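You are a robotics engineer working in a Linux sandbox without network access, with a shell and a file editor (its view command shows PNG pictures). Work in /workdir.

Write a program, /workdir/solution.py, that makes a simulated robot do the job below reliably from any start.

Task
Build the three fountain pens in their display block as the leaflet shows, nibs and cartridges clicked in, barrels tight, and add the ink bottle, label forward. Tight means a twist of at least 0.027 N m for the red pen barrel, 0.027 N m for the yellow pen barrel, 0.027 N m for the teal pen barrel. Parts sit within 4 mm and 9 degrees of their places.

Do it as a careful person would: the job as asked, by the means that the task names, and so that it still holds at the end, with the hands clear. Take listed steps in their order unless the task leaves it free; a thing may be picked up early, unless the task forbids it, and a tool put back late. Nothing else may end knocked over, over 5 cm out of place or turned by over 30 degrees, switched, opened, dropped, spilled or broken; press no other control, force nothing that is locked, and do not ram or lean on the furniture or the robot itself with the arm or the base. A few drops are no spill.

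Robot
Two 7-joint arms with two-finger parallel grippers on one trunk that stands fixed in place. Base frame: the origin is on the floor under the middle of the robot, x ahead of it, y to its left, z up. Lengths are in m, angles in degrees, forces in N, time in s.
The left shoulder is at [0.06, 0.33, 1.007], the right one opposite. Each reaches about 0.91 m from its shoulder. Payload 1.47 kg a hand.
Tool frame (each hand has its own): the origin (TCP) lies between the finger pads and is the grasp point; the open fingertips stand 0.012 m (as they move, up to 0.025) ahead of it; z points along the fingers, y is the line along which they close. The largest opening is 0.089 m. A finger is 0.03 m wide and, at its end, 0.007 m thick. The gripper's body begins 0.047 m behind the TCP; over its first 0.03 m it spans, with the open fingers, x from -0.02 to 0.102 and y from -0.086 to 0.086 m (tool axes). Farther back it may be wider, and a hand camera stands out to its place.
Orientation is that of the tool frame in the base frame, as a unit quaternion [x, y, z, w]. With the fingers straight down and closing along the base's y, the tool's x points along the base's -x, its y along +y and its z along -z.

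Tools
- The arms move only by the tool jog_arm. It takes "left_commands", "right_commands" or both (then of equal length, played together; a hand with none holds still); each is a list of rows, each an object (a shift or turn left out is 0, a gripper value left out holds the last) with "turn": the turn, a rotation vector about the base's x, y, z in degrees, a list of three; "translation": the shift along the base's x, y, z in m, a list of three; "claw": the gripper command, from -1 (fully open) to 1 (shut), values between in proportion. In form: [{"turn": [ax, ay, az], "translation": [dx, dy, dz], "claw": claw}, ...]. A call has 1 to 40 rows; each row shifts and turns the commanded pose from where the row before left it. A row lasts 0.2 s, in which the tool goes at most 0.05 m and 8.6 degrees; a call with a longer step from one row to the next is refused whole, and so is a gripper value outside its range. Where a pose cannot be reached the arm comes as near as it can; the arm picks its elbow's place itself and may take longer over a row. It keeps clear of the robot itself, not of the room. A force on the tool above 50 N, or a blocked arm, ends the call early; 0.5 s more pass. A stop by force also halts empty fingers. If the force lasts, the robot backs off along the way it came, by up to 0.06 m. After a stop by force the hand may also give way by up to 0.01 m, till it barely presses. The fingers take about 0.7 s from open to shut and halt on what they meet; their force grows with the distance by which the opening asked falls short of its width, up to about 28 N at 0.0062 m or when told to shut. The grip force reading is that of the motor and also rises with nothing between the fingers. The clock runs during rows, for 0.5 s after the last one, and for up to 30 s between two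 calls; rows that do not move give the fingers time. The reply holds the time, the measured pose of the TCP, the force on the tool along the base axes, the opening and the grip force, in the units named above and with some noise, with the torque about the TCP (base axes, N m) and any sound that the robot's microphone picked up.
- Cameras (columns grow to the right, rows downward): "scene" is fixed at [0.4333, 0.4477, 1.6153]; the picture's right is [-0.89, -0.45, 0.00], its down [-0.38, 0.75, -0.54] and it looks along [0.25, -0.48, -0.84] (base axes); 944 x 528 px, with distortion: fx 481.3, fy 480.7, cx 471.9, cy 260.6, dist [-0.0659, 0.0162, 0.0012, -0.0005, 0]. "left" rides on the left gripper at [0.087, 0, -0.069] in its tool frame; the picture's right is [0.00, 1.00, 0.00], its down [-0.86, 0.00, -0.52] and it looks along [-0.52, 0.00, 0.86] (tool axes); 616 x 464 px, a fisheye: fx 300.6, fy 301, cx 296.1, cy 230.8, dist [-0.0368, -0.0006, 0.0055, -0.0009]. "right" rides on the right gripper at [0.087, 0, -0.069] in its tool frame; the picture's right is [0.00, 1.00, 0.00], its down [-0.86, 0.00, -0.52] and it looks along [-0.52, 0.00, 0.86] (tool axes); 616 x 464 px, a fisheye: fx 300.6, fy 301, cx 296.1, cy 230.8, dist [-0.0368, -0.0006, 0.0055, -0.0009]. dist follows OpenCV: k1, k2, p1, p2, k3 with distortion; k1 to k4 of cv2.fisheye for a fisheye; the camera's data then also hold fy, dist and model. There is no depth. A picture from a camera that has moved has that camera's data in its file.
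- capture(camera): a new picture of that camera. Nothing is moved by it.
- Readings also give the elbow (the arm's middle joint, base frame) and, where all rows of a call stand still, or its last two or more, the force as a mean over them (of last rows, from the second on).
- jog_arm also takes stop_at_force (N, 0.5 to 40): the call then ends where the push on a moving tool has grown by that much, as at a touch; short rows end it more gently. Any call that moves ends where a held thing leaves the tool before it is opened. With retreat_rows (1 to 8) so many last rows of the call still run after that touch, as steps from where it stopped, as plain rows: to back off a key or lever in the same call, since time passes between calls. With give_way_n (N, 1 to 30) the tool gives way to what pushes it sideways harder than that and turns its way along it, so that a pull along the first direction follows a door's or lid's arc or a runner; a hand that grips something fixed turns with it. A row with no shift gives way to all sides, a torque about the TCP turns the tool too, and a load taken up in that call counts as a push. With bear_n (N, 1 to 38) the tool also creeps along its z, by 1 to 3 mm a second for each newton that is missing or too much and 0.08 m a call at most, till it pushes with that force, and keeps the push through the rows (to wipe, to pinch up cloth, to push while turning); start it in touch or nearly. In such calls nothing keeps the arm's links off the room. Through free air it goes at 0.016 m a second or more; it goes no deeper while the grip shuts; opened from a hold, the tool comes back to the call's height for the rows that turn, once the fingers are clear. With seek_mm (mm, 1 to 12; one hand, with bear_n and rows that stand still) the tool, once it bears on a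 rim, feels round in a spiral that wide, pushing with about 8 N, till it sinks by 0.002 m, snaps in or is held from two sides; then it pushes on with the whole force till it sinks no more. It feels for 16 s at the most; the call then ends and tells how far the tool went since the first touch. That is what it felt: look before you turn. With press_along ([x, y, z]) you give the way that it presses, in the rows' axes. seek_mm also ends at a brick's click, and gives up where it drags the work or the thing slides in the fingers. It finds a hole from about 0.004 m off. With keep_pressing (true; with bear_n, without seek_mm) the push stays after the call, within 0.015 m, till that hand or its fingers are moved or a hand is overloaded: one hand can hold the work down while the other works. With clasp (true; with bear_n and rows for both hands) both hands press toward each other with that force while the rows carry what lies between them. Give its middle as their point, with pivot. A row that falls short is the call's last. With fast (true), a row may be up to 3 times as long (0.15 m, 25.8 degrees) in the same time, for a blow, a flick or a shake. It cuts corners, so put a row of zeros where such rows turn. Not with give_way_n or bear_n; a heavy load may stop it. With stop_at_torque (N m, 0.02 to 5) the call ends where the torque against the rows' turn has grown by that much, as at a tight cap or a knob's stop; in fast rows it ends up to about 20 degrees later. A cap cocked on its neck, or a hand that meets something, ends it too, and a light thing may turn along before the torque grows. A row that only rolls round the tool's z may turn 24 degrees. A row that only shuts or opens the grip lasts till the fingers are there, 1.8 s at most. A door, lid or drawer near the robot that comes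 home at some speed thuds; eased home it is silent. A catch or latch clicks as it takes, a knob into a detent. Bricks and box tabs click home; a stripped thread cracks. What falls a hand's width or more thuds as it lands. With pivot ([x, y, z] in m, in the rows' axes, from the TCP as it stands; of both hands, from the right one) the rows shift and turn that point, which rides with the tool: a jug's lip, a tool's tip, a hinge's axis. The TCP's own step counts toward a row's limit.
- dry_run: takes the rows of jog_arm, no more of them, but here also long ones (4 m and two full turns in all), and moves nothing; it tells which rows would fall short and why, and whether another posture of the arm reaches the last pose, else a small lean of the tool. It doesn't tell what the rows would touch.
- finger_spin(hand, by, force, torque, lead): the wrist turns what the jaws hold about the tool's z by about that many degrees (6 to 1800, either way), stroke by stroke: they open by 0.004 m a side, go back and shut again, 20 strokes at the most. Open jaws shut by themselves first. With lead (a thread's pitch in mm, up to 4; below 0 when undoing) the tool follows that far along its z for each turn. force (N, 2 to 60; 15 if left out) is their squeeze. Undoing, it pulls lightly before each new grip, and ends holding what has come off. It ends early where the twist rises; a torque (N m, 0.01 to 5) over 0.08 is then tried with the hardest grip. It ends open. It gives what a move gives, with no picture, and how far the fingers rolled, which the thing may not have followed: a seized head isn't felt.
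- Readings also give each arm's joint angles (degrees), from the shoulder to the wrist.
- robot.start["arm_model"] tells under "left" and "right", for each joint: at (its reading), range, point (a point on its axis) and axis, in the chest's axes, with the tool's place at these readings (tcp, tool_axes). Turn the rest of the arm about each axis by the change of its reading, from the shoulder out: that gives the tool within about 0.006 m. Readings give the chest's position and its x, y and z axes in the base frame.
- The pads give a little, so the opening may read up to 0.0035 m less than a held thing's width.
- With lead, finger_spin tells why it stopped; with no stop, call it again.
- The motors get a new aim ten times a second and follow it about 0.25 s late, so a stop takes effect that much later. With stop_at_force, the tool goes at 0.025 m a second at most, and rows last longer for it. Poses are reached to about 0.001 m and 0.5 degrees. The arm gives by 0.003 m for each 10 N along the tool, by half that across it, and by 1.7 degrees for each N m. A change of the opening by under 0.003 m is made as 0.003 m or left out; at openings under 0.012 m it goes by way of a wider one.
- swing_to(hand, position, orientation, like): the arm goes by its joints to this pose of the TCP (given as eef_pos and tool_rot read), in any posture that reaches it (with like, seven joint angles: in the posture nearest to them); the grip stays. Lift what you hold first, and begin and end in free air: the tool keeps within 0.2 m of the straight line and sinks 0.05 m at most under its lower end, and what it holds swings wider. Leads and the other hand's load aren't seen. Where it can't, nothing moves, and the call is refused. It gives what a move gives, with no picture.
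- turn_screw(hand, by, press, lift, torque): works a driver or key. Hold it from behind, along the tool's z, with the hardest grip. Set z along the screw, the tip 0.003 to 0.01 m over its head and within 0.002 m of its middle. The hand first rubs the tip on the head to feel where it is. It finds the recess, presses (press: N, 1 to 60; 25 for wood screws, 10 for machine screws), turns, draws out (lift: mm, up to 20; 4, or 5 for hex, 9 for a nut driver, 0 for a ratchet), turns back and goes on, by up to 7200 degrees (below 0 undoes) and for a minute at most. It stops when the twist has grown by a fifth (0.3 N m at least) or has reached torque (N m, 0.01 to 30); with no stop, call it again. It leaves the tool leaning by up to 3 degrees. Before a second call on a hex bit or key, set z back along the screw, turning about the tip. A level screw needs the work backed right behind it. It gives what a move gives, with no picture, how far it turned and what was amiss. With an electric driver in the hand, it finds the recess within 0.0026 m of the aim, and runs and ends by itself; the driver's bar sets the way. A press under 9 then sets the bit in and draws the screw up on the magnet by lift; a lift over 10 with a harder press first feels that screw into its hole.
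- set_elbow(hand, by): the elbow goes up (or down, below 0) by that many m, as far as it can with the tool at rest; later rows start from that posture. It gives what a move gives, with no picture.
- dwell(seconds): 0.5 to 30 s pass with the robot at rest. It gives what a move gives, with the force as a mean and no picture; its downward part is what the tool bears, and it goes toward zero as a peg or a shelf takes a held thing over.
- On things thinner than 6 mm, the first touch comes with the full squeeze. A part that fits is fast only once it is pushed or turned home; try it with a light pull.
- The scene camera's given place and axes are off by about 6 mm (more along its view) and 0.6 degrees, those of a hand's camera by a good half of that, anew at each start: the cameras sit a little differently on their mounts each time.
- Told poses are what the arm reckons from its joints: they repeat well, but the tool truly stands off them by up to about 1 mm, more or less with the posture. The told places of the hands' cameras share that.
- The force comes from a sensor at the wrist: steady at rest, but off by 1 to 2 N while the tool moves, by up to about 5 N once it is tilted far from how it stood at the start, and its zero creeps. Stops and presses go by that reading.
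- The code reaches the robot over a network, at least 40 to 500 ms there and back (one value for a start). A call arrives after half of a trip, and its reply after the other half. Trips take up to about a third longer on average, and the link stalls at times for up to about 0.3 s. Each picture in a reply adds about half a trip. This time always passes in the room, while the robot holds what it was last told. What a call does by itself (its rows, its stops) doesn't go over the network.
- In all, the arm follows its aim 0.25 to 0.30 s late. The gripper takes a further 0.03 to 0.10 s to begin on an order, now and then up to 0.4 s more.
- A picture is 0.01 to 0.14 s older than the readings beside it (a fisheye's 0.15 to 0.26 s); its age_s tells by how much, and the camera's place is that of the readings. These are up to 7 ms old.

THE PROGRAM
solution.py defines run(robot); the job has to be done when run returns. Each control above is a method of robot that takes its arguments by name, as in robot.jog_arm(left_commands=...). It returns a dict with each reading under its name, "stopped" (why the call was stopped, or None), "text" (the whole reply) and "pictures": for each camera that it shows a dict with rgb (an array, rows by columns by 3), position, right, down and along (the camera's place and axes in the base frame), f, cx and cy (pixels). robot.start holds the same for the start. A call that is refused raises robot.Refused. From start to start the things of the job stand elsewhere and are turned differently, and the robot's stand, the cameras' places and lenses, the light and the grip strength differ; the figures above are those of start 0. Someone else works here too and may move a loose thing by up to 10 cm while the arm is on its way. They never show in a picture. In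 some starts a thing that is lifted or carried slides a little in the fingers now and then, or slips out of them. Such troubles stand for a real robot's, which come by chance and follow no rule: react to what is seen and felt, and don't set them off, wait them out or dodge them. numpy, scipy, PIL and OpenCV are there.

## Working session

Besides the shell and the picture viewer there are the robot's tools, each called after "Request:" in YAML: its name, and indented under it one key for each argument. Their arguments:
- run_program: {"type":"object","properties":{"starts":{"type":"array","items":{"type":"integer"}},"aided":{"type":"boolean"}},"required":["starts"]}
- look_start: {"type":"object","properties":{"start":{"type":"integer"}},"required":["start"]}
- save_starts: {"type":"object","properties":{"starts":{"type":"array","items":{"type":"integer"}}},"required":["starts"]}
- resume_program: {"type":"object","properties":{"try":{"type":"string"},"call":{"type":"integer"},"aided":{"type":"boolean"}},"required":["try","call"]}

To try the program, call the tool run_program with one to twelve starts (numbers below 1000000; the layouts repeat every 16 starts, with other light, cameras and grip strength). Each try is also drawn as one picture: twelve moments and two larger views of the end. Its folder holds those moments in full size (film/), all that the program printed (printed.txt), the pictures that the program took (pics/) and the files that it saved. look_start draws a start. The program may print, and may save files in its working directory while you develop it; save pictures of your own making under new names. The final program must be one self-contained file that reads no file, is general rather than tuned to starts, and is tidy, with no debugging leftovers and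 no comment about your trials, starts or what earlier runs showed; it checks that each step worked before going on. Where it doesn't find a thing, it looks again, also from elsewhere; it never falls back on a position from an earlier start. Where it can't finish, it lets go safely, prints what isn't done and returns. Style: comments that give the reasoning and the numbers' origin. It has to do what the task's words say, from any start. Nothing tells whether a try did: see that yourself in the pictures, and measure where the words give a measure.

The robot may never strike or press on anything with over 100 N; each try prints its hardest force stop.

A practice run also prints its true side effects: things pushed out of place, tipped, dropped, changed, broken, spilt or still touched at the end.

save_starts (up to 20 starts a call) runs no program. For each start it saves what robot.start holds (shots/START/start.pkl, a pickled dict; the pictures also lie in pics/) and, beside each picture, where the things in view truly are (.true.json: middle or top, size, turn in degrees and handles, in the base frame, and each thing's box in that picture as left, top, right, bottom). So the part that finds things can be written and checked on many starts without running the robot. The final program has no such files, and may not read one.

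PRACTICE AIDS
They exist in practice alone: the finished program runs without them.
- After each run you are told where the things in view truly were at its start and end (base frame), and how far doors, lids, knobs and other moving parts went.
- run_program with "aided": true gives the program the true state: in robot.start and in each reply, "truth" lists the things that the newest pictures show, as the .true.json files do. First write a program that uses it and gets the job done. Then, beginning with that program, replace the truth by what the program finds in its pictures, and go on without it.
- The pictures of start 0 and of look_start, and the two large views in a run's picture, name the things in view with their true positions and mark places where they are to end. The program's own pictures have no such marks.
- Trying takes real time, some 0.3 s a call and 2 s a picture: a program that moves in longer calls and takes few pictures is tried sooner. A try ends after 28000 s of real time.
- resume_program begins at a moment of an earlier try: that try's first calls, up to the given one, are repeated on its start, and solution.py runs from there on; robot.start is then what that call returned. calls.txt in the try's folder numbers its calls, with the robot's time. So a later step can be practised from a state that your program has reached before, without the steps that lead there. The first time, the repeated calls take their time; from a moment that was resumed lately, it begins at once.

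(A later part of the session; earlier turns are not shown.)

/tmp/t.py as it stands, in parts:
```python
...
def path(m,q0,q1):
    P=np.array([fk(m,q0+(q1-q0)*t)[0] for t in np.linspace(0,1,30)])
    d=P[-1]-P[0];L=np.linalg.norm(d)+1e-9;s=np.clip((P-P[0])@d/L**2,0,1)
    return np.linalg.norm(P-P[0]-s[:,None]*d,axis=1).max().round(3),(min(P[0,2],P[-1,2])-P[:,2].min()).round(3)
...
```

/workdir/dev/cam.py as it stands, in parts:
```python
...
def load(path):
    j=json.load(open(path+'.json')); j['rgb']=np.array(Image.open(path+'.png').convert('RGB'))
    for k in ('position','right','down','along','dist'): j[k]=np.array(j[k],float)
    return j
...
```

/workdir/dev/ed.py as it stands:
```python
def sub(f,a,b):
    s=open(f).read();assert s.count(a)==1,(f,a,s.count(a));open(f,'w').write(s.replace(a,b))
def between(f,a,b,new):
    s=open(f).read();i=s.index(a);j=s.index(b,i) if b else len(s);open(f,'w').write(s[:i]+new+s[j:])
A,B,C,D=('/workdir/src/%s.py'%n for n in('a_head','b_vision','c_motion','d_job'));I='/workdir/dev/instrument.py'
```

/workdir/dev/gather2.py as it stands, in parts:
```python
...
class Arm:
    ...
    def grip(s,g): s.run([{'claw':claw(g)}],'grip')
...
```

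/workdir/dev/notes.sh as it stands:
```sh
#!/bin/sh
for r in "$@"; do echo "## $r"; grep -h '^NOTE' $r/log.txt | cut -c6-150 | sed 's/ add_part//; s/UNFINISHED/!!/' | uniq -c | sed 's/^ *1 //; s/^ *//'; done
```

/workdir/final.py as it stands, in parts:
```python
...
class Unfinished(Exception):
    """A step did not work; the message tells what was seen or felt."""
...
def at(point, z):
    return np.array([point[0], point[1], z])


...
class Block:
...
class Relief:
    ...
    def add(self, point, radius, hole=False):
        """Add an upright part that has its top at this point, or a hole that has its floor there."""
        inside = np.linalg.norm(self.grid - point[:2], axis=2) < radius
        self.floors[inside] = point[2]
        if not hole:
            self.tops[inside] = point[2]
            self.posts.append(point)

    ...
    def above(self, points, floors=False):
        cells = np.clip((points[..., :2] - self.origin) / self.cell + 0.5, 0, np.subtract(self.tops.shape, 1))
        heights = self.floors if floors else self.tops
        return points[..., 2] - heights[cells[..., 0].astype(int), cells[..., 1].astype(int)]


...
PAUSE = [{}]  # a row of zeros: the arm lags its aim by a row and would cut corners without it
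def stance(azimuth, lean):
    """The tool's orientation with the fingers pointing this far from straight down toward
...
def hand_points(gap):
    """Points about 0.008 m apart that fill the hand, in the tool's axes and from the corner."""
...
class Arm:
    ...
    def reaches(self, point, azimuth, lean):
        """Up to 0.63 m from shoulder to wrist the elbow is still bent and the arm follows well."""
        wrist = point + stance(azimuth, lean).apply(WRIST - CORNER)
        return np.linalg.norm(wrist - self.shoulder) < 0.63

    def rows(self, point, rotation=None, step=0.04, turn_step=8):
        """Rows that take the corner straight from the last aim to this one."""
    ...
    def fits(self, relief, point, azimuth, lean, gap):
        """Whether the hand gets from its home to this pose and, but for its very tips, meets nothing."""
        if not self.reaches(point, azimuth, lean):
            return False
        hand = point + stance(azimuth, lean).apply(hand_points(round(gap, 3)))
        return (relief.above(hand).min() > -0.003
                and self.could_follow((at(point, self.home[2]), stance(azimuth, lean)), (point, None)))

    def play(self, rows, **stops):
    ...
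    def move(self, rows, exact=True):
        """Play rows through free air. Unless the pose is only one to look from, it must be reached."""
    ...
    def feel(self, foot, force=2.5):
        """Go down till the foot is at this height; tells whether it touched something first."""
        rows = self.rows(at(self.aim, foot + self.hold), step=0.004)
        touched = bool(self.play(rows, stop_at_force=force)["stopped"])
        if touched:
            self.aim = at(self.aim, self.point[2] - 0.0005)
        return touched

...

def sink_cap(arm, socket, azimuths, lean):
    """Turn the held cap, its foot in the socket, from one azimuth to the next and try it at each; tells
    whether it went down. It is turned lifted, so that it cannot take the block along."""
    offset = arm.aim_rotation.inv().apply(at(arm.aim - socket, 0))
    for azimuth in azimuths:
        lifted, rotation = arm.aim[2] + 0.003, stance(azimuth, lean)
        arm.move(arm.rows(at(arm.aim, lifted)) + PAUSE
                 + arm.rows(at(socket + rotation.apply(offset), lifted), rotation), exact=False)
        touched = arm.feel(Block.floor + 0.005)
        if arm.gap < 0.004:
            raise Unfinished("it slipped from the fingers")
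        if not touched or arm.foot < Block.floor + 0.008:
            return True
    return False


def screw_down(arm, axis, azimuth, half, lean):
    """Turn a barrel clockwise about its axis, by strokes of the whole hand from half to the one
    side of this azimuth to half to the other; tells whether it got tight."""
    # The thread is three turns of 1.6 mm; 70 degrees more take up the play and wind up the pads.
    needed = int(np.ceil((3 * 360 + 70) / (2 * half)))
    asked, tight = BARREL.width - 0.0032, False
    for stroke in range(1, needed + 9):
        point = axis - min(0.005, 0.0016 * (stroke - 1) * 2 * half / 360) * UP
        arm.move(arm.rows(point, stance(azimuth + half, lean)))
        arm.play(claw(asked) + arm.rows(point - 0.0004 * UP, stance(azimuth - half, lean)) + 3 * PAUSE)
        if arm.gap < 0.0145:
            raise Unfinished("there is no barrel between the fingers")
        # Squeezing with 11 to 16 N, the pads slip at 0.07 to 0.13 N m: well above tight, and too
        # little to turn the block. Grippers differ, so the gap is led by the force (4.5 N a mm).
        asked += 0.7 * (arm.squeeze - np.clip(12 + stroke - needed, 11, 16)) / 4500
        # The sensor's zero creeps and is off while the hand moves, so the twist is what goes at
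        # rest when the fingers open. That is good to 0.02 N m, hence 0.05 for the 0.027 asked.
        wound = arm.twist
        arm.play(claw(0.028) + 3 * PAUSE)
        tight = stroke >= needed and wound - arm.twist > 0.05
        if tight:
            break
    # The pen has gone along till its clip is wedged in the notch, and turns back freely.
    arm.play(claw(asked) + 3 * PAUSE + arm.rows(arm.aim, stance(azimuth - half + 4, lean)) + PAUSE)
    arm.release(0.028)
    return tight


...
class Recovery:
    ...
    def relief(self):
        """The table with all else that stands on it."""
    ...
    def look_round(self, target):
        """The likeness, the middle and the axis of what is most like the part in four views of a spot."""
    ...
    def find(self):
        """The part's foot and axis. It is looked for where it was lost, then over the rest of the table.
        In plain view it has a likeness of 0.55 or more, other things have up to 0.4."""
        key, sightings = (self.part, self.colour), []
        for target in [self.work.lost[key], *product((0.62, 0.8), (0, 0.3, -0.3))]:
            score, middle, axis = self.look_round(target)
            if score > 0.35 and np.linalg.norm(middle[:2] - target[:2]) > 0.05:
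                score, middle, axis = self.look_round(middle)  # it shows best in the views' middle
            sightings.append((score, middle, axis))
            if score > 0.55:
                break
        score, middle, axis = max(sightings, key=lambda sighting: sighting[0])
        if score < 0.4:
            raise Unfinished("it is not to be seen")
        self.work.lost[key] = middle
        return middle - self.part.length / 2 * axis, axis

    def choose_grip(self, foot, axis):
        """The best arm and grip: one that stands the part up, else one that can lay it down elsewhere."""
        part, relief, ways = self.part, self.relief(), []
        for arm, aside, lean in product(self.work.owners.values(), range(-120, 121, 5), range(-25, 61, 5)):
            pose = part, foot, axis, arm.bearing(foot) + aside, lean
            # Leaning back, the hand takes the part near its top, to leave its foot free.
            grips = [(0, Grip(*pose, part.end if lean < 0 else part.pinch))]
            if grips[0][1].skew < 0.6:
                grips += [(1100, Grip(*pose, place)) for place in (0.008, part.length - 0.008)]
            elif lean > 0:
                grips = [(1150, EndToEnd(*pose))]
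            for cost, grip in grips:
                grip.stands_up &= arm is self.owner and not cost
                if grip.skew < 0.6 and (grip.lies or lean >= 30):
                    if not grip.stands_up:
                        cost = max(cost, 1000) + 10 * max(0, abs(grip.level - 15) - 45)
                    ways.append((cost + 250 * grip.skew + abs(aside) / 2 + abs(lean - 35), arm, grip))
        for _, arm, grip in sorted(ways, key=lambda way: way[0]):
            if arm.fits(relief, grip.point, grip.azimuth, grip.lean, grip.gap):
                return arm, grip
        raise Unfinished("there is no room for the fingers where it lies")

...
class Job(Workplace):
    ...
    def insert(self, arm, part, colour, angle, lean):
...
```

```bash
cd /workdir; cat src/b_vision.py; ls runs | tail -30
```

```text
# ---------------------------------------------------------------- seeing

# Weights on the logarithms of red, green and blue. Only differences between neighbouring
# spots are ever used, so exposure and colour cast cancel.
LIGHTER = np.array([1, 1, 1]) / 3
REDDER = np.array([1, -1, 0])
YELLOWER = np.array([0, 1, -1])
PEN_TINTS = {"red": REDDER / 0.6, "yellow": YELLOWER / 0.5, "teal": -REDDER / 0.5}


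class View:
    """A hand camera's picture, with the gripper and the fisheye's black rim blanked out."""

    def __init__(self, picture, gap, mount, masked=True):
        self.lens, self.mount = picture, mount
        self.told_axes = np.array([picture[k] for k in ("right", "down", "along")])
        self.rgb = cv2.GaussianBlur(picture["rgb"].astype(np.float32), (0, 0), 0.7) + 2
        row, column = np.indices(self.rgb.shape[:2])
        x, y = (column - picture["cx"]) / picture["f"], (row - picture["cy"]) / picture["fy"]
        # The fingertips show from 0.06 rad below the axis on, their links spread from there.
        gripper = (y > 0.06) & (abs(x) < 0.1 + 3.4 * gap + 2 * (y - 0.06) ** 2) | (y > 0.53)
        self.rgb[masked & gripper | (np.hypot(x, y) > 1.0)] = np.nan

    def position(self, mount=None):
        mount = self.mount if mount is None else mount
        return self.lens["position"] + mount[:3] @ self.told_axes

    def pixels(self, points, mount=None):
        """Project base frame points; mount is the camera's shift and turn from its told place."""
        mount = self.mount if mount is None else mount
        axes = Rotation.from_rotvec(mount[3:]).as_matrix() @ self.told_axes
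        ray = (np.asarray(points) - self.position(mount)) @ axes.T
        aside = np.hypot(ray[..., 0], ray[..., 1]) + 1e-12
        angle = np.arctan2(aside, ray[..., 2])
        radius = angle * np.polyval([*self.lens["dist"][3::-1], 1], angle ** 2)
        return (ray[..., :2] * (radius / aside)[..., None] * [self.lens["f"], self.lens["fy"]]
                + [self.lens["cx"], self.lens["cy"]])

    def colours(self, pixels):
        """The colours at these pixels; NaN where the picture shows nothing of use."""
        return cv2.remap(self.rgb, np.atleast_3d(pixels).astype(np.float32),
                         None, cv2.INTER_LINEAR, borderValue=(np.nan,) * 3)


def edge(start, end, contrast, spacing=0.004):
    """Samples of a straight edge that has its inside on the left: rows of (place, direction,
    contrast), the contrast scaled so that inside less outside is about 1."""
    start, end = np.array(start, float), np.array(end, float)
    length = np.linalg.norm(end - start)
    count = max(2, int(length / spacing))
    return [[start + (end - start) * (k + 0.5) / count, (end - start) / length, contrast] for k in range(count)]


def rectangle(left, right, front, back, heights, contrast, spacing=0.004):
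    """The four edges (front, right, back, left) of a level rectangle, each at its own height."""
    corners = [(left, front), (right, front), (right, back), (left, back)]
    return [sample for k, z in enumerate(np.broadcast_to(heights, 4))
            for sample in edge((*corners[k], z), (*corners[(k + 1) % 4], z), contrast, spacing)]


def circle(centre, radius, contrast, angles=range(0, 360, 30)):
    return [[centre + radius * heading(a), heading(a + 90), contrast] for a in angles]


def silhouette(eye, length, width, top):
    """The heights of a box's outline: a side that the eye sees ends at the table, not at the top."""
    seen = [eye[1] < -width / 2, eye[0] > length / 2, eye[1] > width / 2, eye[0] < -length / 2]
    return np.where(seen, TABLE, top)


class Block:
    name, size, middle, tint = "display block", (0.25, 0.08), 0.756, REDDER / 0.2
    area, least_tint, least_support = (0.5, 0.96, -0.3, 0.3), 0.2, 0.25
    sockets = {"red": -0.09, "yellow": -0.03, "teal": 0.03}
    pocket, top, floor = 0.085, 0.772, 0.750
    tops = [(0.04, top)]  # how far back it is how high

    @classmethod
    def outline(cls, eye):
        samples = rectangle(-0.125, 0.125, -0.04, 0.04, silhouette(eye, *cls.size, cls.top), cls.tint)
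        hole = -LIGHTER / 0.7
        return samples + rectangle(cls.pocket - 0.0185, cls.pocket + 0.0185, -0.0185, 0.0185, cls.top, hole)


class FlatRack:
    name, size, middle, tint = "rack of barrels and cartridges", (0.18, 0.11), 0.76, YELLOWER / 0.12
    area, least_tint, least_support = (0.48, 0.92, -0.55, 0.0), 0.1, 0.3
    slots, tops = (-0.06, 0.0, 0.06), [(0.055, 0.76)]
    rim = (LIGHTER + 2 * YELLOWER + REDDER) / 0.5

    @classmethod
    def outline(cls, eye):
        return rectangle(-0.09, 0.09, -0.055, 0.055, 0.76, cls.rim)


class SteppedRack(FlatRack):
    name, middle = "rack of caps and nibs", 0.77
    area = (0.48, 0.92, 0.0, 0.55)
    step = -0.011
    tops = [(step, 0.79), (0.055, 0.76)]

    @classmethod
    def outline(cls, eye):
        return (rectangle(-0.09, 0.09, -0.055, cls.step, 0.79, cls.rim)
                + edge((0.09, 0.01, 0.76), (0.09, 0.055, 0.76), cls.rim)
                + edge((0.09, 0.055, 0.76), (-0.09, 0.055, 0.76), cls.rim)
                + edge((-0.09, 0.055, 0.76), (-0.09, 0.01, 0.76), cls.rim))


class Bottle:
    name, size, middle, tint = "ink bottle", (0.035, 0.035), 0.77, -(YELLOWER + REDDER) / 0.65
    area, least_tint, least_support = (0.49, 0.85, -0.45, 0.15), 0.45, 0.45
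    tops = [(0.0175, 0.801)]

    @classmethod
    def outline(cls, eye):
        return rectangle(-0.0172, 0.0172, -0.0172, 0.0172, 0.782, (cls.tint * 0.65 - LIGHTER) / 1.2, 0.002)


class Arc:
    """A stretch of a round part's rim, to find the part's axis by."""

    def __init__(self, z, radius, contrast, angles):
        self.samples = circle(z * UP, radius, contrast, angles)

    def outline(self, eye):
        return self.samples


def find_edges(view, thing, pose, reach):
    """For each sample of the outline, the best edge of the expected contrast within reach (m)
    across it: the sample's place on the thing, the edge's pixel, its normal and its weight."""
    axes = placed((0, 0, pose[2]), np.eye(3))
    eye = axes @ (view.position() - at(pose, 0))
    places, directions, contrasts = np.array(thing.outline(eye)).transpose(1, 0, 2)
    pixels = view.pixels(placed(pose, places))
    along = view.pixels(placed(pose, places + 0.001 * directions)) - pixels
    inward = along[:, ::-1] * [1, -1] / np.linalg.norm(along, axis=1)[:, None]
    span = np.ceil(reach * view.lens["f"] / np.linalg.norm(eye - places.mean(0))) + 1
    offsets = np.arange(-span - 1, span + 1.1, 0.5)
    across = pixels[:, None] + offsets[:, None] * inward[:, None]
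    # Three parallel profiles are averaged against grain and the wood's texture.
    sideways = inward[:, None, ::-1] * [1, -1]
    profile = np.mean([view.colours(across + k * sideways) for k in (-1.5, 0, 1.5)], 0)
    seen = np.isfinite(profile).all((1, 2))
    profile = profile[seen]
    rise = ((profile[:, 4:] - profile[:, :-4]) / profile.mean(1, keepdims=True) * contrasts[seen, None]).sum(2)
    best = rise[:, 1:-1].argmax(1) + 1
    before, peak, after = (rise[np.arange(len(rise)), best + k] for k in (-1, 0, 1))
    is_peak = (peak >= before) & (peak >= after)
    shift = offsets[best + 2] + 0.25 * (before - after) / np.minimum(before + after - 2 * peak, -1e-6) * is_peak
    weight = np.clip(peak / 0.4, 0, 1) * is_peak
    return places[seen], pixels[seen] + shift[:, None] * inward[seen], inward[seen], weight, len(places)


def fit(views, thing, pose, reaches=(0.012, 0.006, 0.003, 0.0015), calibrate=False):
    """Draw the thing's outline onto the edges in the views; with calibrate, correct their
    camera's mount as well. Returns the pose and the share of the outline that lies on an edge."""
    scale = np.array([0.001, 0.001, 1] + [0.001] * 3 + [np.radians(0.1)] * 3)
    state = np.r_[pose, views[0].mount] / scale
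    # Pull toward the first guess, in pixels per unit. The mount is off by some 2 mm and 0.2
    # degrees an axis; the pose is only kept from running along what a picture leaves open.
    guess, pull = np.r_[state[:3], np.zeros(6)], np.array([0.2] * 3 + [1.0] * 6)
    free = 9 if calibrate else 3

    def misses(values):
        values = values * scale
        return np.concatenate([((view.pixels(placed(values, places), values[3:]) - pixels) * normals).sum(1)
                               for view, (places, pixels, normals, *_) in zip(views, found)])

    for reach in reaches:
        found = [find_edges(view, thing, state[:3] * scale[:3], reach) for view in views]
        strength = np.concatenate([edges[3] for edges in found])
        if strength.sum() < 4:
            return pose, 0
        for outlier in (1000, 500, 300, 300):  # Gauss-Newton steps, ever harder on stray edges
            miss = misses(state)
            weight = strength / np.hypot(1, miss / (outlier * reach))
            slopes = np.array([misses(state + 0.1 * step) - miss for step in np.eye(9)[:free]]).T / 0.1
            state[:free] -= np.linalg.lstsq(np.r_[weight[:, None] * slopes, np.diag(pull[:free])],
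                                            np.r_[weight * miss, (pull * (state - guess))[:free]], rcond=None)[0]
        views[0].mount[:] = state[3:] * scale[3:]
    return state[:3] * scale[:3], ((abs(misses(state)) < 1) & (strength > 0.4)).sum() / sum(edges[4] for edges in found)


def search(view, thing, cell=0.004):
    """Look all over an area (x from, to, y from, to) for a patch of the thing's size and tint,
    and fit its outline to the likeliest ones. Returns the best pose and its support."""
    x, y = np.meshgrid(np.arange(*thing.area[:2], cell), np.arange(*thing.area[2:], cell), indexing="ij")
    tint = np.log(view.colours(view.pixels(np.stack([x, y, 0 * x + thing.middle], -1)))) @ thing.tint
    seen = np.isfinite(tint).astype(float)
    tint = np.nan_to_num(np.clip(tint - np.nanmedian(tint), 0, 1))

    def mean(mask):
        total, count = (cv2.filter2D(a, -1, mask / mask.sum(), borderType=cv2.BORDER_CONSTANT) for a in (tint, seen))
        return np.where(count > 0.25, total / np.maximum(count, 0.25), np.nan)

    offsets = np.stack(np.meshgrid(*[np.arange(-0.16, 0.161, cell)] * 2, indexing="ij"), -1)
    facings, scores = np.arange(-60, 61, 5), []
    for facing in facings:
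        along = abs(offsets @ heading(facing - 90)[:2]) - thing.size[0] / 2
        across = abs(offsets @ heading(facing)[:2]) - thing.size[1] / 2
        outside = np.maximum(along, across)
        scores.append(mean(outside < 0) - mean((outside > 0.004) & (outside < 0.02)))
    scores = np.nan_to_num(scores)
    best = (None, 0)
    for _ in range(4):
        k, i, j = np.unravel_index(scores.argmax(), scores.shape)
        if scores[k, i, j] < thing.least_tint:
            break
        pose, support = fit([view], thing, np.array([x[i, j], y[i, j], facings[k]]))
        best = max(best, (pose, support), key=lambda result: result[1])
        scores[max(k - 2, 0):k + 3, np.hypot(x - x[i, j], y - y[i, j]) < 0.02] = 0
    return best


def name_colours(view, feet, bottom, top, radius):
    """The colours of three upright parts, one of each, from their near sides between the heights
    bottom and top; None if the best order does not stand out (it leads by 1 when lit well)."""
    seen = []
    for foot in feet:
        x, y, _ = view.position() - foot
        side = radius * heading(np.degrees(np.arctan2(y, x)) + np.linspace(-50, 50, 7))
        spots = np.linspace(at(foot, bottom), at(foot, top), 8)[:, None] + side
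        seen.append(np.log(view.colours(view.pixels(spots))).mean((0, 1)))
    scores = {order: sum(PEN_TINTS[name] @ colour for name, colour in zip(order, seen))
              for order in permutations(PEN_TINTS)}
    best, second = sorted(scores, key=scores.get, reverse=True)[:2]
    return best if scores[best] - scores[second] > 0.4 else None


def shows_label(view, pose, foot):
    """Whether the bottle's front has the white label on its upper half. Bare glass mirrors the
    table and may be as light, but is even; under a label it is darker by 0.4 in blue."""
    spots = [[(right, -0.0175, foot + z) for right in np.linspace(-0.01, 0.01, 9)] for z in (0.03, 0.008)]
    upper, lower = np.log(view.colours(view.pixels(placed(pose, spots)))[..., 2]).mean(1)
    return upper - lower > 0.2


037_start65
037_start66
037_start67
037_start68
037_start69
037_start70
038_start0
039_start67
039_start70
040_start0
040_start1
040_start2
040_start3
041_start10
041_start11
041_start4
041_start5
041_start6
041_start7
041_start8
041_start9
042_start71
042_start72
042_start73
042_start74
043_start0
044_start1
044_start12
044_start5
044_start6
```

```bash
cd /workdir; dev/notes.sh runs/044_start12 runs/044_start6 | cut -c1-150 | head -120; grep -n "STOP" runs/044_start12/log.txt | grep -v "feel" | cut -c1-330 | head
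```

```text
## runs/044_start12
DROP teal cap carry [0.671 0.081 0.876]
!! teal cap the held thing left the tool
saw t cap 0.63 [0.722 0.075 0.751] az -78 tilt 86 err [-1.  1.  2.] T -169.0 90
saw t cap 0.68 [0.722 0.075 0.75 ] az -77 tilt 91 err [-1.  1.  1.] T -169.0 90
!! teal cap there is no room for the fingers where it lies
saw t cap 0.68 [0.722 0.075 0.751] az -77 tilt 91 err [-1.  1.  2.] T -169.0 90
!! teal cap there is no room for the fingers where it lies
saw t cap 0.68 [0.722 0.075 0.75 ] az -76 tilt 91 err [-1.  1.  1.] T -169.0 90
!! teal cap there is no room for the fingers where it lies
saw t cap 0.68 [0.722 0.075 0.752] az -80 tilt 80 err [-1.  1.  3.] T -169.0 90
!! teal cap there is no room for the fingers where it lies
saw t cap 0.68 [0.722 0.075 0.751] az -77 tilt 92 err [-1.  1.  2.] T -169.0 90
!! teal cap there is no room for the fingers where it lies
FAILED teal cap
DROP yellow cap carry [0.693 0.141 0.876]
!! yellow cap the held thing left the tool
saw y cap 0.75 [0.732 0.128 0.751] az -159 tilt 91 err [-2.  1.  3.] T -69.0 90
Grip r aside -15 lean 35 skew 0.03 lev 33
!! yellow cap stopped in row 20 (left hand): the force on the tool passed its limit at 56 N (the readings are from after the sto
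!! yellow cap the right hand fell short
saw y cap 0.75 [0.733 0.129 0.751] az -161 tilt 92 err [-1.  1.  3.] T -70.0 90
Grip r aside -15 lean 35 skew 0.00 lev 32
!! yellow cap stopped in row 20 (left hand): the force on the tool passed its limit at 54 N (the readings are from after the sto
!! yellow cap the right hand fell short
saw y cap 0.75 [0.733 0.129 0.75 ] az -163 tilt 91 err [-1.  1.  2.] T -72.0 90
Grip r aside -15 lean 35 skew 0.03 lev 33
!! yellow cap stopped in row 18 (left hand): the force on the tool passed its limit at 62 N (the readings are from after the sto
!! yellow cap the right hand fell short
saw y cap 0.75 [0.734 0.131 0.749] az -162 tilt 92 err [-1.  1.  1.] T -72.0 90
Grip r aside -15 lean 35 skew 0.02 lev 32
!! yellow cap stopped in row 20 (right hand): the force on the tool passed its limit at 50 N (the readings are from after the st
saw y cap 0.75 [0.733 0.131 0.75 ] az -161 tilt 91 err [-2.  1.  2.] T -70.0 90
Grip r aside -15 lean 35 skew 0.00 lev 33
!! yellow cap stopped in row 18 (left hand): the force on the tool passed its limit at 61 N (the readings are from after the sto
!! yellow cap the right hand fell short
FAILED yellow cap
DROP red cap carry [0.613 0.131 0.876]
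!! red cap the held thing left the tool
saw r cap 0.62 [0.681 0.138 0.748] az -39 tilt 88 err [ 2.  2. -1.] T -129.0 90
saw r cap 0.69 [0.681 0.138 0.748] az -39 tilt 90 err [ 2.  2. -1.] T -129.0 90
Grip l aside -25 lean 35 skew 0.03 lev 35
saw r cap 0.81 [0.574 0.278 0.748] az -93 tilt 88 err [ 1.  0. -0.] T -3.0 90
Grip l aside -90 lean -20 skew 0.03 up 68
sink False 26 at -124
saw r cap 0.70 [0.661 0.074 0.781] az 126 tilt 3 err [0. 0. 0.] T 71.0 0
RECOVERED red cap in pen
clip red False T 135 0.781
sink True 10 at -232
clip red False T 46 0.781
sink True 10 at -180
clip red True T -3 0.781
## runs/044_start6
DROP teal cap carry [0.688 0.306 0.877]
!! teal cap the held thing left the tool
saw t cap 0.60 [0.695 0.31  0.781] az 57 tilt 10 err [ 5.  1. -0.] T -74.0 14
Grip l aside 60 lean 50 skew 0.00 lev -29
!! teal cap stopped in row 12 (left hand): the held thing left the tool; the commanded pose is now the measured one
saw t cap 0.78 [0.627 0.104 0.749] az 60 tilt 93 err [ 2. -1.  1.] T 153.0 90
saw t cap 0.78 [0.627 0.104 0.749] az 62 tilt 90 err [ 2. -1.  1.] T 153.0 90
Grip r aside 25 lean 35 skew 0.01 lev 35
saw t cap 0.81 [ 0.572 -0.316  0.749] az 93 tilt 89 err [ 1. -0.  1.] T -176.0 90
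Grip r aside 95 lean -20 skew 0.01 up 69
sink False 22 at -136
saw t cap 0.72 [ 0.758 -0.048  0.781] az -165 tilt 3 err [ 2. -1. -0.] T -158.0 0
RECOVERED teal cap in pen
clip teal False T -45 0.781
sink False 10 at -240
!! teal cap its clip does not go into the notch
saw t cap 0.73 [ 0.758 -0.048  0.789] az -44 tilt 4 err [-0.  0.  1.] T 114.0 5
Grip r aside 0 lean 35 skew 0.07 up 36
sink False 22 at -132
saw t cap 0.51 [ 0.757 -0.045  0.782] az 110 tilt 15 err [  3.   8. -11.] T 172.0 17
saw t cap 0.72 [ 0.756 -0.055  0.795] az -124 tilt 17 err [ 2. -2.  2.] T 172.0 17
saw t cap 0.53 [ 0.754 -0.055  0.795] az -112 tilt 15 err [-0. -2.  2.] T 172.0 17
saw t cap 0.25 [0.684 0.304 0.776] az -174 tilt 20 err [-70. 357. -17.] T 172.0 17
saw t cap 0.40 [ 0.758 -0.051  0.788] az -111 tilt 16 err [ 4.  2. -5.] T 172.0 17
saw t cap 0.52 [ 0.754 -0.055  0.793] az -109 tilt 16 err [ 0. -2.  0.] T 172.0 17
saw t cap 0.59 [ 0.752 -0.057  0.792] az -99 tilt 12 err [-2. -4. -1.] T 172.0 17
saw t cap 0.53 [ 0.754 -0.056  0.794] az -111 tilt 15 err [-0. -3.  1.] T 172.0 17
saw t cap 0.22 [0.796 0.075 0.79 ] az 113 tilt 45 err [ 42. 128.  -3.] T 172.0 17
saw t cap 0.59 [ 0.754 -0.051  0.79 ] az -114 tilt 16 err [-0.  2. -3.] T 172.0 17
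saw t cap 0.51 [ 0.755 -0.055  0.792] az -108 tilt 14 err [ 1. -2. -1.] T 172.0 17
Grip r aside 45 lean 45 skew 0.01 up 29
sink False 20 at -136
saw t cap 0.54 [ 0.755 -0.057  0.793] az -94 tilt 22 err [-0. -2.  1.] T 174.0 23
saw t cap 0.74 [ 0.756 -0.057  0.794] az -108 tilt 21 err [ 1. -2.  2.] T 174.0 23
saw t cap 0.57 [ 0.756 -0.057  0.792] az -97 tilt 22 err [ 1. -2.  0.] T 174.0 23
Grip r aside 50 lean 55 skew 0.07 up 32
sink False 22 at -132
saw t cap 0.58 [ 0.756 -0.058  0.792] az -112 tilt 22 err [ 2. -3. -1.] T 172.0 23
Grip r aside 45 lean 55 skew 0.01 up 32
sink False 22 at -132
saw t cap 0.55 [ 0.755 -0.056  0.793] az -107 tilt 23 err [ 1. -1.  0.] T 172.0 22
Grip r aside 50 lean 55 skew 0.00 up 31
sink False 22 at -132
saw t cap 0.53 [ 0.755 -0.058  0.794] az -95 tilt 22 err [-1. -2.  2.] T 174.0 23
saw t cap 0.74 [ 0.757 -0.057  0.794] az -106 tilt 22 err [ 1. -1.  2.] T 174.0 23
saw t cap 0.56 [ 0.756 -0.058  0.792] az -94 tilt 22 err [-0. -2.  0.] T 174.0 23
Grip r aside 50 lean 55 skew 0.08 up 33
sink False 22 at -132
saw t cap 0.57 [ 0.756 -0.056  0.793] az -86 tilt 20 err [ 0. -1.  1.] T 174.0 22
Grip r aside 49 lean 50 skew 0.13 up 30
sink True 22 at -192
saw t cap 0.76 [ 0.756 -0.048  0.782] az -158 tilt 2 err [ 0. -1.  1.] T 109.0 0
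RECOVERED teal cap in pen
clip teal False T -138 0.781
sink True 10 at -228
clip teal False T 137 0.781
sink False 10 at -240
!! teal cap its clip does not go into the notch
saw t cap 0.72 [ 0.759 -0.047  0.782] az -171 tilt 3 err [3. 1. 1.] T -66.0 0
RECOVERED teal cap in pen
clip teal False T 47 0.781
sink True 10 at -184
clip teal True T 3 0.781
DROP yellow cap carry [0.71  0.039 0.85 ]
!! yellow cap the held thing left the tool
saw y cap 0.77 [0.725 0.073 0.75 ] az 53 tilt 92 err [ 1. -1.  2.] T 144.0 90
Grip r aside 25 lean 35 skew 0.03 lev 37
259:_attempt5/add_part/_rrun/lay_down/_play2 r 392.2 p [0.5951 0.2733 0.9554] foot 0.9091 e [  5.1  -1.7 188.4] F [0.8, -2.9, 3.6] M [0.41, 0.27, 0.12] g 0.0165 28.2 q [ 32  51  25  57  -5  41 -20] STOP ['stopped in row 20 (left hand): the force on the tool passed its limit at 56 N (the readings are from after the stop) (hand on
304:_attempt5/add_part/_rrun/lay_down/_play2 r 472.9 p [0.6051 0.2652 0.9511] foot 0.9048 e [ 15.1  -9.8 184.1] F [5.5, -1.8, 0.8] M [0.03, 0.35, 0.24] g 0.0165 28.4 q [ 29  53  30  56 -11  42 -18] STOP ['stopped in row 20 (left hand): the force on the tool passed its limit at 54 N (the readings are from after the stop) (hand on
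349:_attempt5/add_part/_rrun/lay_down/_play2 r 555.0 p [0.5807 0.2828 0.9965] foot 0.9503 e [ 10.7 -17.2 229.5] F [0.8, 0.1, -1.4] M [0.05, 0.04, 0.03] g 0.0165 27.8 q [ 30  50  34  54 -15  46 -16] STOP ['stopped in row 18 (left hand): the force on the tool passed its limit at 62 N (the readings are from after the stop) (hand on
395:_attempt5/add_part/_rrun/lay_down/_play2 r 638.6 p [0.5981 0.2691 0.967 ] foot 0.9207 e [  8.1  -5.9 200. ] F [-0.4, 0.0, 0.0] M [-0.03, -0.07, -0.07] g 0.0168 28.1 q [ 26  52  37  58 -19  42 -14] STOP ['stopped in row 20 (right hand): the force on the tool passed its limit at 50 N (the readings are from after the stop) (han
438:_attempt5/add_part/_rrun/lay_down/_play2 r 720.6 p [0.581  0.2841 0.9981] foot 0.9519 e [ 11.  -15.9 231.1] F [-0.2, -4.2, 0.7] M [0.31, 0.06, 0.08] g 0.0165 28.4 q [ 27  53  41  52 -23  47 -13] STOP ['stopped in row 18 (left hand): the force on the tool passed its limit at 61 N (the readings are from after the stop) (hand o
```

```bash
cd /workdir; python3 - <<'E'
import pickle,numpy as np,glob
for r in sorted(glob.glob('runs/04[34]_*')):
    L=pickle.load(open(r+'/log.pkl','rb'));seen=set()
    for e in L:
        T=e['truth'];b=T.get('pen display block')
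        if not b: continue
        f=np.radians(b['yaw']+90);right=np.array([np.sin(f),-np.cos(f)]);back=np.array([np.cos(f),np.sin(f)])
        for c,u in(('red',-.09),('yellow',-.03),('teal',.03)):
            t=T.get(c+' pen cap')
            if not t: continue
            d=np.array(t['centre'][:2])-b['centre'][:2];d=np.array([d@right-u,d@back])
            if np.linalg.norm(d)<0.015 and t['centre'][2]<0.80:
                k=(c,round(t['yaw']),t['tilt'])
                if k not in seen: seen.add(k);print(r[5:],c,(d*1000).round(1),t['centre'][2],'yaw',round((t['yaw']-b['yaw']+180)%360-180),'tilt',t['tilt'])
E
grep -n "sink_cap" runs/044_start6/log.txt | grep feel | sed -n 1,34p | cut -c1-200 | sed 's/^.*sink_cap//'
```

```text
044_start1 teal [ 1.9 -3.7] 0.792 yaw 148 tilt 12
044_start1 teal [ 0.6 -0.4] 0.781 yaw 138 tilt 0
044_start1 teal [ 0.4 -0.8] 0.781 yaw 46 tilt 0
044_start1 teal [ 0.2 -1.8] 0.781 yaw -1 tilt 0
044_start1 yellow [-0.6 -0.2] 0.781 yaw -45 tilt 0
044_start1 yellow [-0.4  0.8] 0.781 yaw -138 tilt 0
044_start1 yellow [0.6 0.6] 0.781 yaw 134 tilt 0
044_start1 yellow [ 0.4 -0.4] 0.781 yaw 46 tilt 0
044_start1 yellow [1.  2.6] 0.793 yaw -15 tilt 9
044_start1 yellow [ 0.2 -1.3] 0.781 yaw -2 tilt 0
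044_start1 red [-0.  -1.9] 0.781 yaw 0 tilt 0
044_start12 red [1. 0.] 0.781 yaw 135 tilt 0
044_start12 red [ 0.6 -0.9] 0.781 yaw 46 tilt 0
044_start12 red [ 0.1 -1.8] 0.781 yaw -3 tilt 0
044_start5 teal [0.6 0.4] 0.781 yaw 136 tilt 0
044_start5 teal [0.6 0.4] 0.781 yaw 45 tilt 0
044_start5 teal [ 0.  -1.8] 0.781 yaw 1 tilt 0
044_start5 yellow [ 0.4 -0.2] 0.781 yaw 135 tilt 0
044_start5 yellow [ 0.4 -0.2] 0.781 yaw 44 tilt 0
044_start5 yellow [ 0.6 -1.1] 0.781 yaw 0 tilt 0
044_start5 red [-0.6 -1.9] 0.781 yaw 3 tilt 0
044_start6 teal [-0.5 -0.5] 0.781 yaw -45 tilt 0
044_start6 teal [-0.3  1.7] 0.788 yaw -133 tilt 5
044_start6 teal [5.8 0. ] 0.793 yaw -75 tilt 17
044_start6 teal [7.3 1.7] 0.792 yaw -73 tilt 23
044_start6 teal [7.7 0.8] 0.793 yaw -75 tilt 23
044_start6 teal [7.7 0.8] 0.793 yaw -75 tilt 22
044_start6 teal [6.9 2.6] 0.792 yaw -73 tilt 22
044_start6 teal [-0.5 -0.5] 0.781 yaw -138 tilt 0
044_start6 teal [1.4 0.3] 0.781 yaw 137 tilt 0
044_start6 teal [ 0.5 -0.1] 0.781 yaw 47 tilt 0
044_start6 teal [-0.1 -1.4] 0.781 yaw 3 tilt 0
044_start6 yellow [-1.9 -1.6] 0.794 yaw 106 tilt 8
044_start6 yellow [ 0.8 -0.4] 0.781 yaw 136 tilt 0
044_start6 yellow [ 0.8 -0.4] 0.781 yaw 45 tilt 0
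044_start6 yellow [ 0.3 -1.7] 0.781 yaw -4 tilt 0
044_start6 red [ 3.7 -4. ] 0.794 yaw -100 tilt 13
044_start6 red [-0.1 -0.2] 0.781 yaw -135 tilt 0
044_start6 red [-0.1 -0.2] 0.781 yaw 137 tilt 0
044_start6 red [ 0.3 -1.1] 0.781 yaw 45 tilt 0
044_start6 red [-0.6 -1.5] 0.781 yaw -1 tilt 0
/feel/_play2 r 305.4 p [ 0.7517 -0.0512  0.7996] foot 0.7648 e [ 0.5 -0.8  9.8] F [1.1, -0.9, 1.0] M [-0.01, 0.07, 0.08] g 0.0168 28.2 q [ 31  57  -9 102   7 -48   6] S
/feel/_play2 r 308.0 p [ 0.7517 -0.051   0.7997] foot 0.7649 e [ 0.4 -0.7  9.9] F [1.1, -0.8, 0.9] M [-0.01, 0.1, 0.08] g 0.0168 28.1 q [ 35  57 -10 101  15 -47   4] ST
/feel/_play2 r 310.4 p [ 0.7514 -0.051   0.7995] foot 0.7647 e [-0.1 -0.8  9.7] F [0.7, -1.2, 0.8] M [0.05, 0.05, 0.15] g 0.0168 28.2 q [ 39  58 -12 100  24 -45   0] ST
/feel/_play2 r 312.9 p [ 0.7511 -0.05    0.7999] foot 0.7651 e [-0.2 -0.6 10.1] F [0.2, -1.4, 0.8] M [-0.03, 0.09, 0.04] g 0.0168 27.6 q [ 43  60 -14  97  35 -43  -3] S
/feel/_play2 r 315.4 p [ 0.7512 -0.0502  0.7995] foot 0.7647 e [-0.2 -0.7  9.7] F [0.4, -0.9, 1.2] M [-0.02, 0.13, 0.03] g 0.0168 28.2 q [ 47  62 -17  94  44 -41  -7] S
/feel/_play2 r 317.7 p [ 0.7512 -0.0486  0.8015] foot 0.7667 e [-0.1  0.2 11.7] F [0.3, -0.5, 0.4] M [0.02, 0.08, 0.06] g 0.0168 27.6 q [ 51  64 -20  89  57 -38 -13] ST
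/feel/_play2 r 320.1 p [ 0.7513 -0.0492  0.8002] foot 0.7654 e [-0.4 -0.6 10.4] F [0.3, -1.3, 0.9] M [-0.01, 0.09, 0.02] g 0.0168 28.0 q [ 55  68 -23  82  72 -36 -23] S
/feel/_play2 r 322.6 p [ 0.7511 -0.0491  0.799 ] foot 0.7642 e [-0.5 -0.9  9.2] F [0.5, -2.3, 1.1] M [-0.03, 0.03, 0.03] g 0.0168 27.5 q [ 55  72 -24  71  89 -37 -38] S
/feel/_play2 r 324.9 p [ 0.7515 -0.0479  0.8002] foot 0.7654 e [-0.3 -0.3 10.4] F [-0.7, -2.0, 1.4] M [-0.03, 0.14, 0.0] g 0.0168 28.4 q [ 51  76 -18  57  99 -43 -52] S
/feel/_play2 r 328.2 p [ 0.7522 -0.0489  0.7981] foot 0.7633 e [-0.  -1.6  8.3] F [1.3, -0.9, 1.1] M [0.05, 0.07, -0.01] g 0.0168 28.0 q [ 44  89  -7  26 105 -54 -73] S
/feel/_play2 r 330.5 p [ 0.7516 -0.0488  0.7982] foot 0.7634 e [-0.5 -1.3  8.4] F [1.0, -0.4, 0.7] M [0.08, -0.01, 0.07] g 0.0168 28.4 q [ 44  87  -6  30 103 -54 -71] S
/feel/_play2 r 333.0 p [ 0.7515 -0.0486  0.7979] foot 0.7631 e [-0.8 -1.4  8.1] F [0.6, -0.8, 1.1] M [0.08, 0.09, 0.07] g 0.0168 27.7 q [ 43  88  -2  28  99 -55 -71] ST
/feel/_play2 r 337.9 p [ 0.7495 -0.0515  0.7986] foot 0.7637 e [ 0.4 -0.   8.7] F [2.4, 0.1, 1.6] M [0.02, 0.03, 0.13] g 0.0165 27.6 q [ 19  57  -5 100 -21 -50  13] STO
/feel/_play2 r 340.1 p [ 0.7509 -0.0524  0.8012] foot 0.7664 e [-0.3 -0.4 11.4] F [0.3, 1.8, -0.5] M [0.09, 0.12, 0.15] g 0.0165 27.7 q [ 20  57  -5 100 -19 -49  13] ST
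/feel/_play2 r 342.4 p [ 0.7517 -0.0535  0.8035] foot 0.7687 e [ 0.2 -0.9 13.7] F [0.1, 0.0, 1.2] M [-0.03, 0.11, 0.09] g 0.0165 27.5 q [ 16  57  -4  98 -27 -49  15] ST
/feel/_play2 r 344.9 p [ 0.7516 -0.0529  0.8019] foot 0.7671 e [-0.1  0.  12.1] F [1.1, 0.2, 0.7] M [-0.03, 0.12, 0.11] g 0.0165 27.6 q [ 12  59  -3  95 -36 -48  18] ST
/feel/_play2 r 347.5 p [ 0.7533 -0.0537  0.8056] foot 0.7708 e [ 1.6 -0.5 15.8] F [0.6, -0.6, 0.9] M [-0.08, 0.13, 0.1] g 0.0165 27.9 q [  9  60  -1  91 -46 -48  22] ST
/feel/_play2 r 350.5 p [ 0.7624 -0.0556  0.8155] foot 0.7807 e [10.2 -2.2 25.7] F [0.6, -0.4, 0.8] M [-0.09, 0.11, 0.09] g 0.0165 27.9 q [  6  63   1  84 -53 -48  25] S
/feel/_play2 r 354.2 p [ 0.7613 -0.0555  0.807 ] foot 0.7722 e [ 0.  -0.1 17.2] F [0.9, -0.5, 1.4] M [-0.07, 0.09, 0.1] g 0.0165 27.9 q [  3  66   2  77 -64 -48  32] ST
/feel/_play2 r 357.0 p [ 0.7529 -0.0541  0.7975] foot 0.7627 e [ 0.2 -0.1  7.7] F [0.4, -0.4, 1.5] M [-0.06, 0.09, 0.11] g 0.0165 27.6 q [  2  70   2  69 -75 -49  42] S
/feel/_play2 r 359.3 p [ 0.753  -0.0544  0.7968] foot 0.7620 e [ 0.2 -0.1  7. ] F [1.2, -0.3, 1.4] M [-0.06, 0.08, 0.14] g 0.0165 28.2 q [  2  75   0  57 -83 -52  51] S
/feel/_play2 r 362.2 p [ 0.7529 -0.0546  0.7933] foot 0.7585 e [-0.  -0.   3.5] F [0.5, 0.0, 1.7] M [-0.09, 0.05, 0.04] g 0.0165 28.2 q [  2  88  -4  30 -92 -57  69] ST
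/feel/_play2 r 429.6 p [ 0.7581 -0.049   0.814 ] foot 0.7644 e [ 0.1 -0.3  9.4] F [0.6, -0.6, 1.1] M [0.04, 0.17, 0.16] g 0.0165 27.7 q [  3  50  24 102   6 -27 -25] ST
/feel/_play2 r 432.0 p [ 0.7579 -0.0489  0.8143] foot 0.7647 e [-0.1 -0.1  9.7] F [0.8, -0.7, 0.9] M [-0.01, 0.13, 0.11] g 0.0165 27.5 q [  9  49  20 102  13 -28 -25] S
/feel/_play2 r 434.4 p [ 0.7579 -0.0488  0.8147] foot 0.7651 e [-0.1 -0.1 10.1] F [0.6, -0.9, 0.8] M [-0.01, 0.18, 0.12] g 0.0165 27.7 q [ 14  49  16 101  19 -30 -25] S
/feel/_play2 r 436.8 p [ 0.7578 -0.0482  0.8149] foot 0.7654 e [-0.4  0.4 10.4] F [0.3, -0.5, 0.9] M [-0.03, 0.16, 0.06] g 0.0165 27.9 q [ 21  49  10  99  29 -30 -26] S
/feel/_play2 r 439.2 p [ 0.7577 -0.0492  0.8143] foot 0.7647 e [-0.4 -0.6  9.7] F [0.9, -0.8, 0.5] M [-0.01, 0.15, 0.08] g 0.0165 27.9 q [ 27  50   5  97  37 -29 -27] S
/feel/_play2 r 443.5 p [ 0.7581 -0.0497  0.8128] foot 0.7633 e [-0.1 -0.8  8.3] F [0.6, -0.6, 1.0] M [0.03, 0.2, -0.01] g 0.0165 28.1 q [ 80  88 -74  87  62  18  29] ST
/feel/_play2 r 446.0 p [ 0.7578 -0.05    0.8117] foot 0.7622 e [-0.4 -1.2  7.2] F [0.5, -0.8, 0.8] M [0.06, 0.24, 0.0] g 0.0165 27.7 q [ 80  91 -78  85  58  24  38] STO
/feel/_play2 r 449.1 p [ 0.7572 -0.0486  0.8135] foot 0.7640 e [-0.8  0.1  9. ] F [0.7, -0.7, 0.7] M [0.07, 0.11, 0.0] g 0.0165 27.7 q [ 79  93 -81  82  55  30  45] STO
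/feel/_play2 r 451.4 p [ 0.7575 -0.0491  0.8118] foot 0.7623 e [-0.6 -0.4  7.3] F [1.1, -0.5, 0.9] M [0.04, 0.12, -0.03] g 0.0165 27.9 q [ 78  95 -83  79  52  35  51] S
/feel/_play2 r 453.8 p [ 0.7575 -0.0489  0.8125] foot 0.7630 e [-0.6 -0.1  8. ] F [0.4, -0.9, 0.6] M [0.08, 0.18, 0.0] g 0.0165 27.6 q [ 76  96 -86  74  48  41  57] STO
/feel/_play2 r 529.7 p [ 0.7578 -0.0485  0.811 ] foot 0.7650 e [ 0.4 -0.6 10. ] F [0.8, -0.8, 0.6] M [0.02, 0.06, 0.05] g 0.0168 27.9 q [ 22  45   0  90 -10   9  13] ST
/feel/_play2 r 532.0 p [ 0.7574 -0.0483  0.8107] foot 0.7647 e [ 0.  -0.2  9.7] F [0.9, -0.6, 0.8] M [0.02, 0.1, 0.04] g 0.0168 27.8 q [ 27  45  -6  89 -10  10  19] STO
```

```bash
cd /workdir; cat dev/t24.py; python3 - <<'E'
import sys;sys.path.insert(0,'dev')
from ed import *
sub(C,'''        """Whether the hand gets from its home to this pose and, but for its very tips, meets nothing."""
        if not self.reaches(point, azimuth, lean):
            return False
        hand = point + stance(azimuth, lean).apply(hand_points(round(gap, 3)))
        return (relief.above(hand).min() > -0.003
''','''        """Whether the hand gets from its home to this pose and, but for its very tips, meets nothing.
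        The other hand waits at home, from 0.21 m beyond the middle on."""
        if not self.reaches(point, azimuth, lean):
            return False
        hand = point + stance(azimuth, lean).apply(hand_points(round(gap, 3)))
        return (relief.above(hand).min() > -0.003 and (hand[:, 1] * self.side).min() > -0.16
''')
between(C,'def sink_cap','def screw_down','''def sink_cap(arm, socket, azimuths, lean):
    """Turn the held cap, its foot in the socket, from one azimuth to the next and try it at each; tells
    whether it went down. It is turned lifted, so that it cannot take the block along."""
    offset, feet = arm.aim_rotation.inv().apply(at(arm.aim - socket, 0)), {}

    def sinks(azimuth, force):
        lifted, rotation = arm.aim[2] + 0.003, stance(azimuth, lean)
        arm.move(arm.rows(at(arm.aim, lifted)) + PAUSE
                 + arm.rows(at(socket + rotation.apply(offset), lifted), rotation), exact=False)
        touched = arm.feel(Block.floor + 0.005, force)
        if arm.gap < 0.004:
            raise Unfinished("it slipped from the fingers")
        feet[azimuth] = arm.foot
        return not touched or arm.foot < Block.floor + 0.008

    # Into a corner of the socket the clip goes only if the cap gives way by 1 mm. Held, it may
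    # merely dip there, and then needs a firmer push or to be let go.
    return any(sinks(azimuth, 2.5) for azimuth in azimuths) or sinks(min(feet, key=feet.get), 6)


''')
between(D,'        key, sightings = (self.part, self.colour), []','        if score < 0.4:','''        key, sightings = (self.part, self.colour), []
        for target in [self.work.lost[key], *product((0.62, 0.8), (0, 0.3, -0.3))]:
            score, middle, axis = self.look_round(target)
            sightings.append((score, middle, axis))
            if score > 0.35 and np.linalg.norm(middle[:2] - target[:2]) > 0.05:
                sightings.append(self.look_round(middle))  # it mostly shows best in the views' middle
            score, middle, axis = max(sightings, key=lambda sighting: sighting[0])
            if score > 0.55:
                break
''')
sub(D,'''                        cost = max(cost, 1000) + 10 * max(0, abs(grip.level - 15) - 45)
''','''                        cost = max(cost, 1000) + 10 * max(0, abs(grip.level - 15) - 45)
                    cost += 60 * (arm is not self.owner)
''')
E
```

```text
exec(open('/workdir/dev/sv.py').read())
import types,collections
R={(x['r'],x['i']):x for x in pickle.load(open('/tmp/res.pkl','rb'))}
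class RB:
    start={f'{h}_{k}':v for h in('left','right') for k,v in dict(tool_rot=[0,1,0,0],eef_pos=np.zeros(3),contact_force=np.zeros(3),ft_torque=np.zeros(3),finger_gap=0.03,grasp_force=0,**{'joint angles':[0]*7}).items()}
    def dry_run(s,**k): return {'text':'ok'}
def world(s):
    w=Job(RB());w.poses={globals()[k]:v for k,v in s['poses'].items()};part=PN[s['part']]
    w.slots=dict(sorted({(PN[p],c):v for (p,c),v in s['slots'].items()}.items(),key=lambda kv:PARTS.index(kv[0][0])))
    order=list(Block.sockets)[::-1 if part.rack is SteppedRack else 1]
    w.added={(p,c) for p in PARTS[:PARTS.index(part)] for c in order}|{(part,c) for c in order[:order.index(s['colour'])]}
    w.lost={(part,s['colour']):0};return w,part
def local(pose,p): d=np.array(p[:2])-pose[:2];return d@heading(pose[2]-90)[:2],d@heading(pose[2])[:2]
def one(c):
    r,i,ls,s=c;t=truth(ls,s);w,part=world(s);m=np.array(t['centre'])
    if m[2]<0.7: return r,i,s,'floor',None,m,None
    x=R[r,i];a=x['a'];rec=Recovery(w,part,s['colour'])
    u,v=local(w.poses[Block],m);where='open'
    for thing in (SteppedRack,FlatRack,Block):
        u,v=local(w.poses[thing],m);d=max(abs(u)-thing.size[0]/2,abs(v)-thing.size[1]/2)
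        if d<0: where='on '+thing.__name__
        elif d<0.035 and where=='open': where='near '+thing.__name__+' %d'%(d*1000)
    if a[2]>0.95 and (rec.is_over(m,Block,socket_of(s['colour'])) or rec.is_over(m,part.rack,rec.slot)): return r,i,s,'home',True,m,a
    try: arm,g=rec.choose_grip(m-a*part.length/2,a);ok=type(g).__name__[0]
    except Unfinished: ok=False
    return r,i,s,where,ok,m,a
if __name__=='__main__':
    from multiprocessing import Pool
    out=Pool(2).map(one,list(cases('041*')),1);pickle.dump(out,open('/tmp/land.pkl','wb'))
    for p in PN: print(p,dict(collections.Counter((' '.join(o[3].split()[:2]),o[4]) for o in out if o[2]['part']==p)))
    for r,i,s,where,ok,m,a in out:
        if not ok:
            th=where.split()[1] if ' ' in where else 'Block';P=s['poses'][th]
            print(r[4:],i,s['colour'],s['part'],where,m,'uv',np.round(local(P,m),3),'rel az %d tilt %d'%((np.degrees(np.arctan2(a[1],a[0]))-P[2]+180)%360-180,np.degrees(np.arccos(a[2]))) if a is not None else '','from',np.round(local(s['poses']['Block'],s['lost']),2))
```

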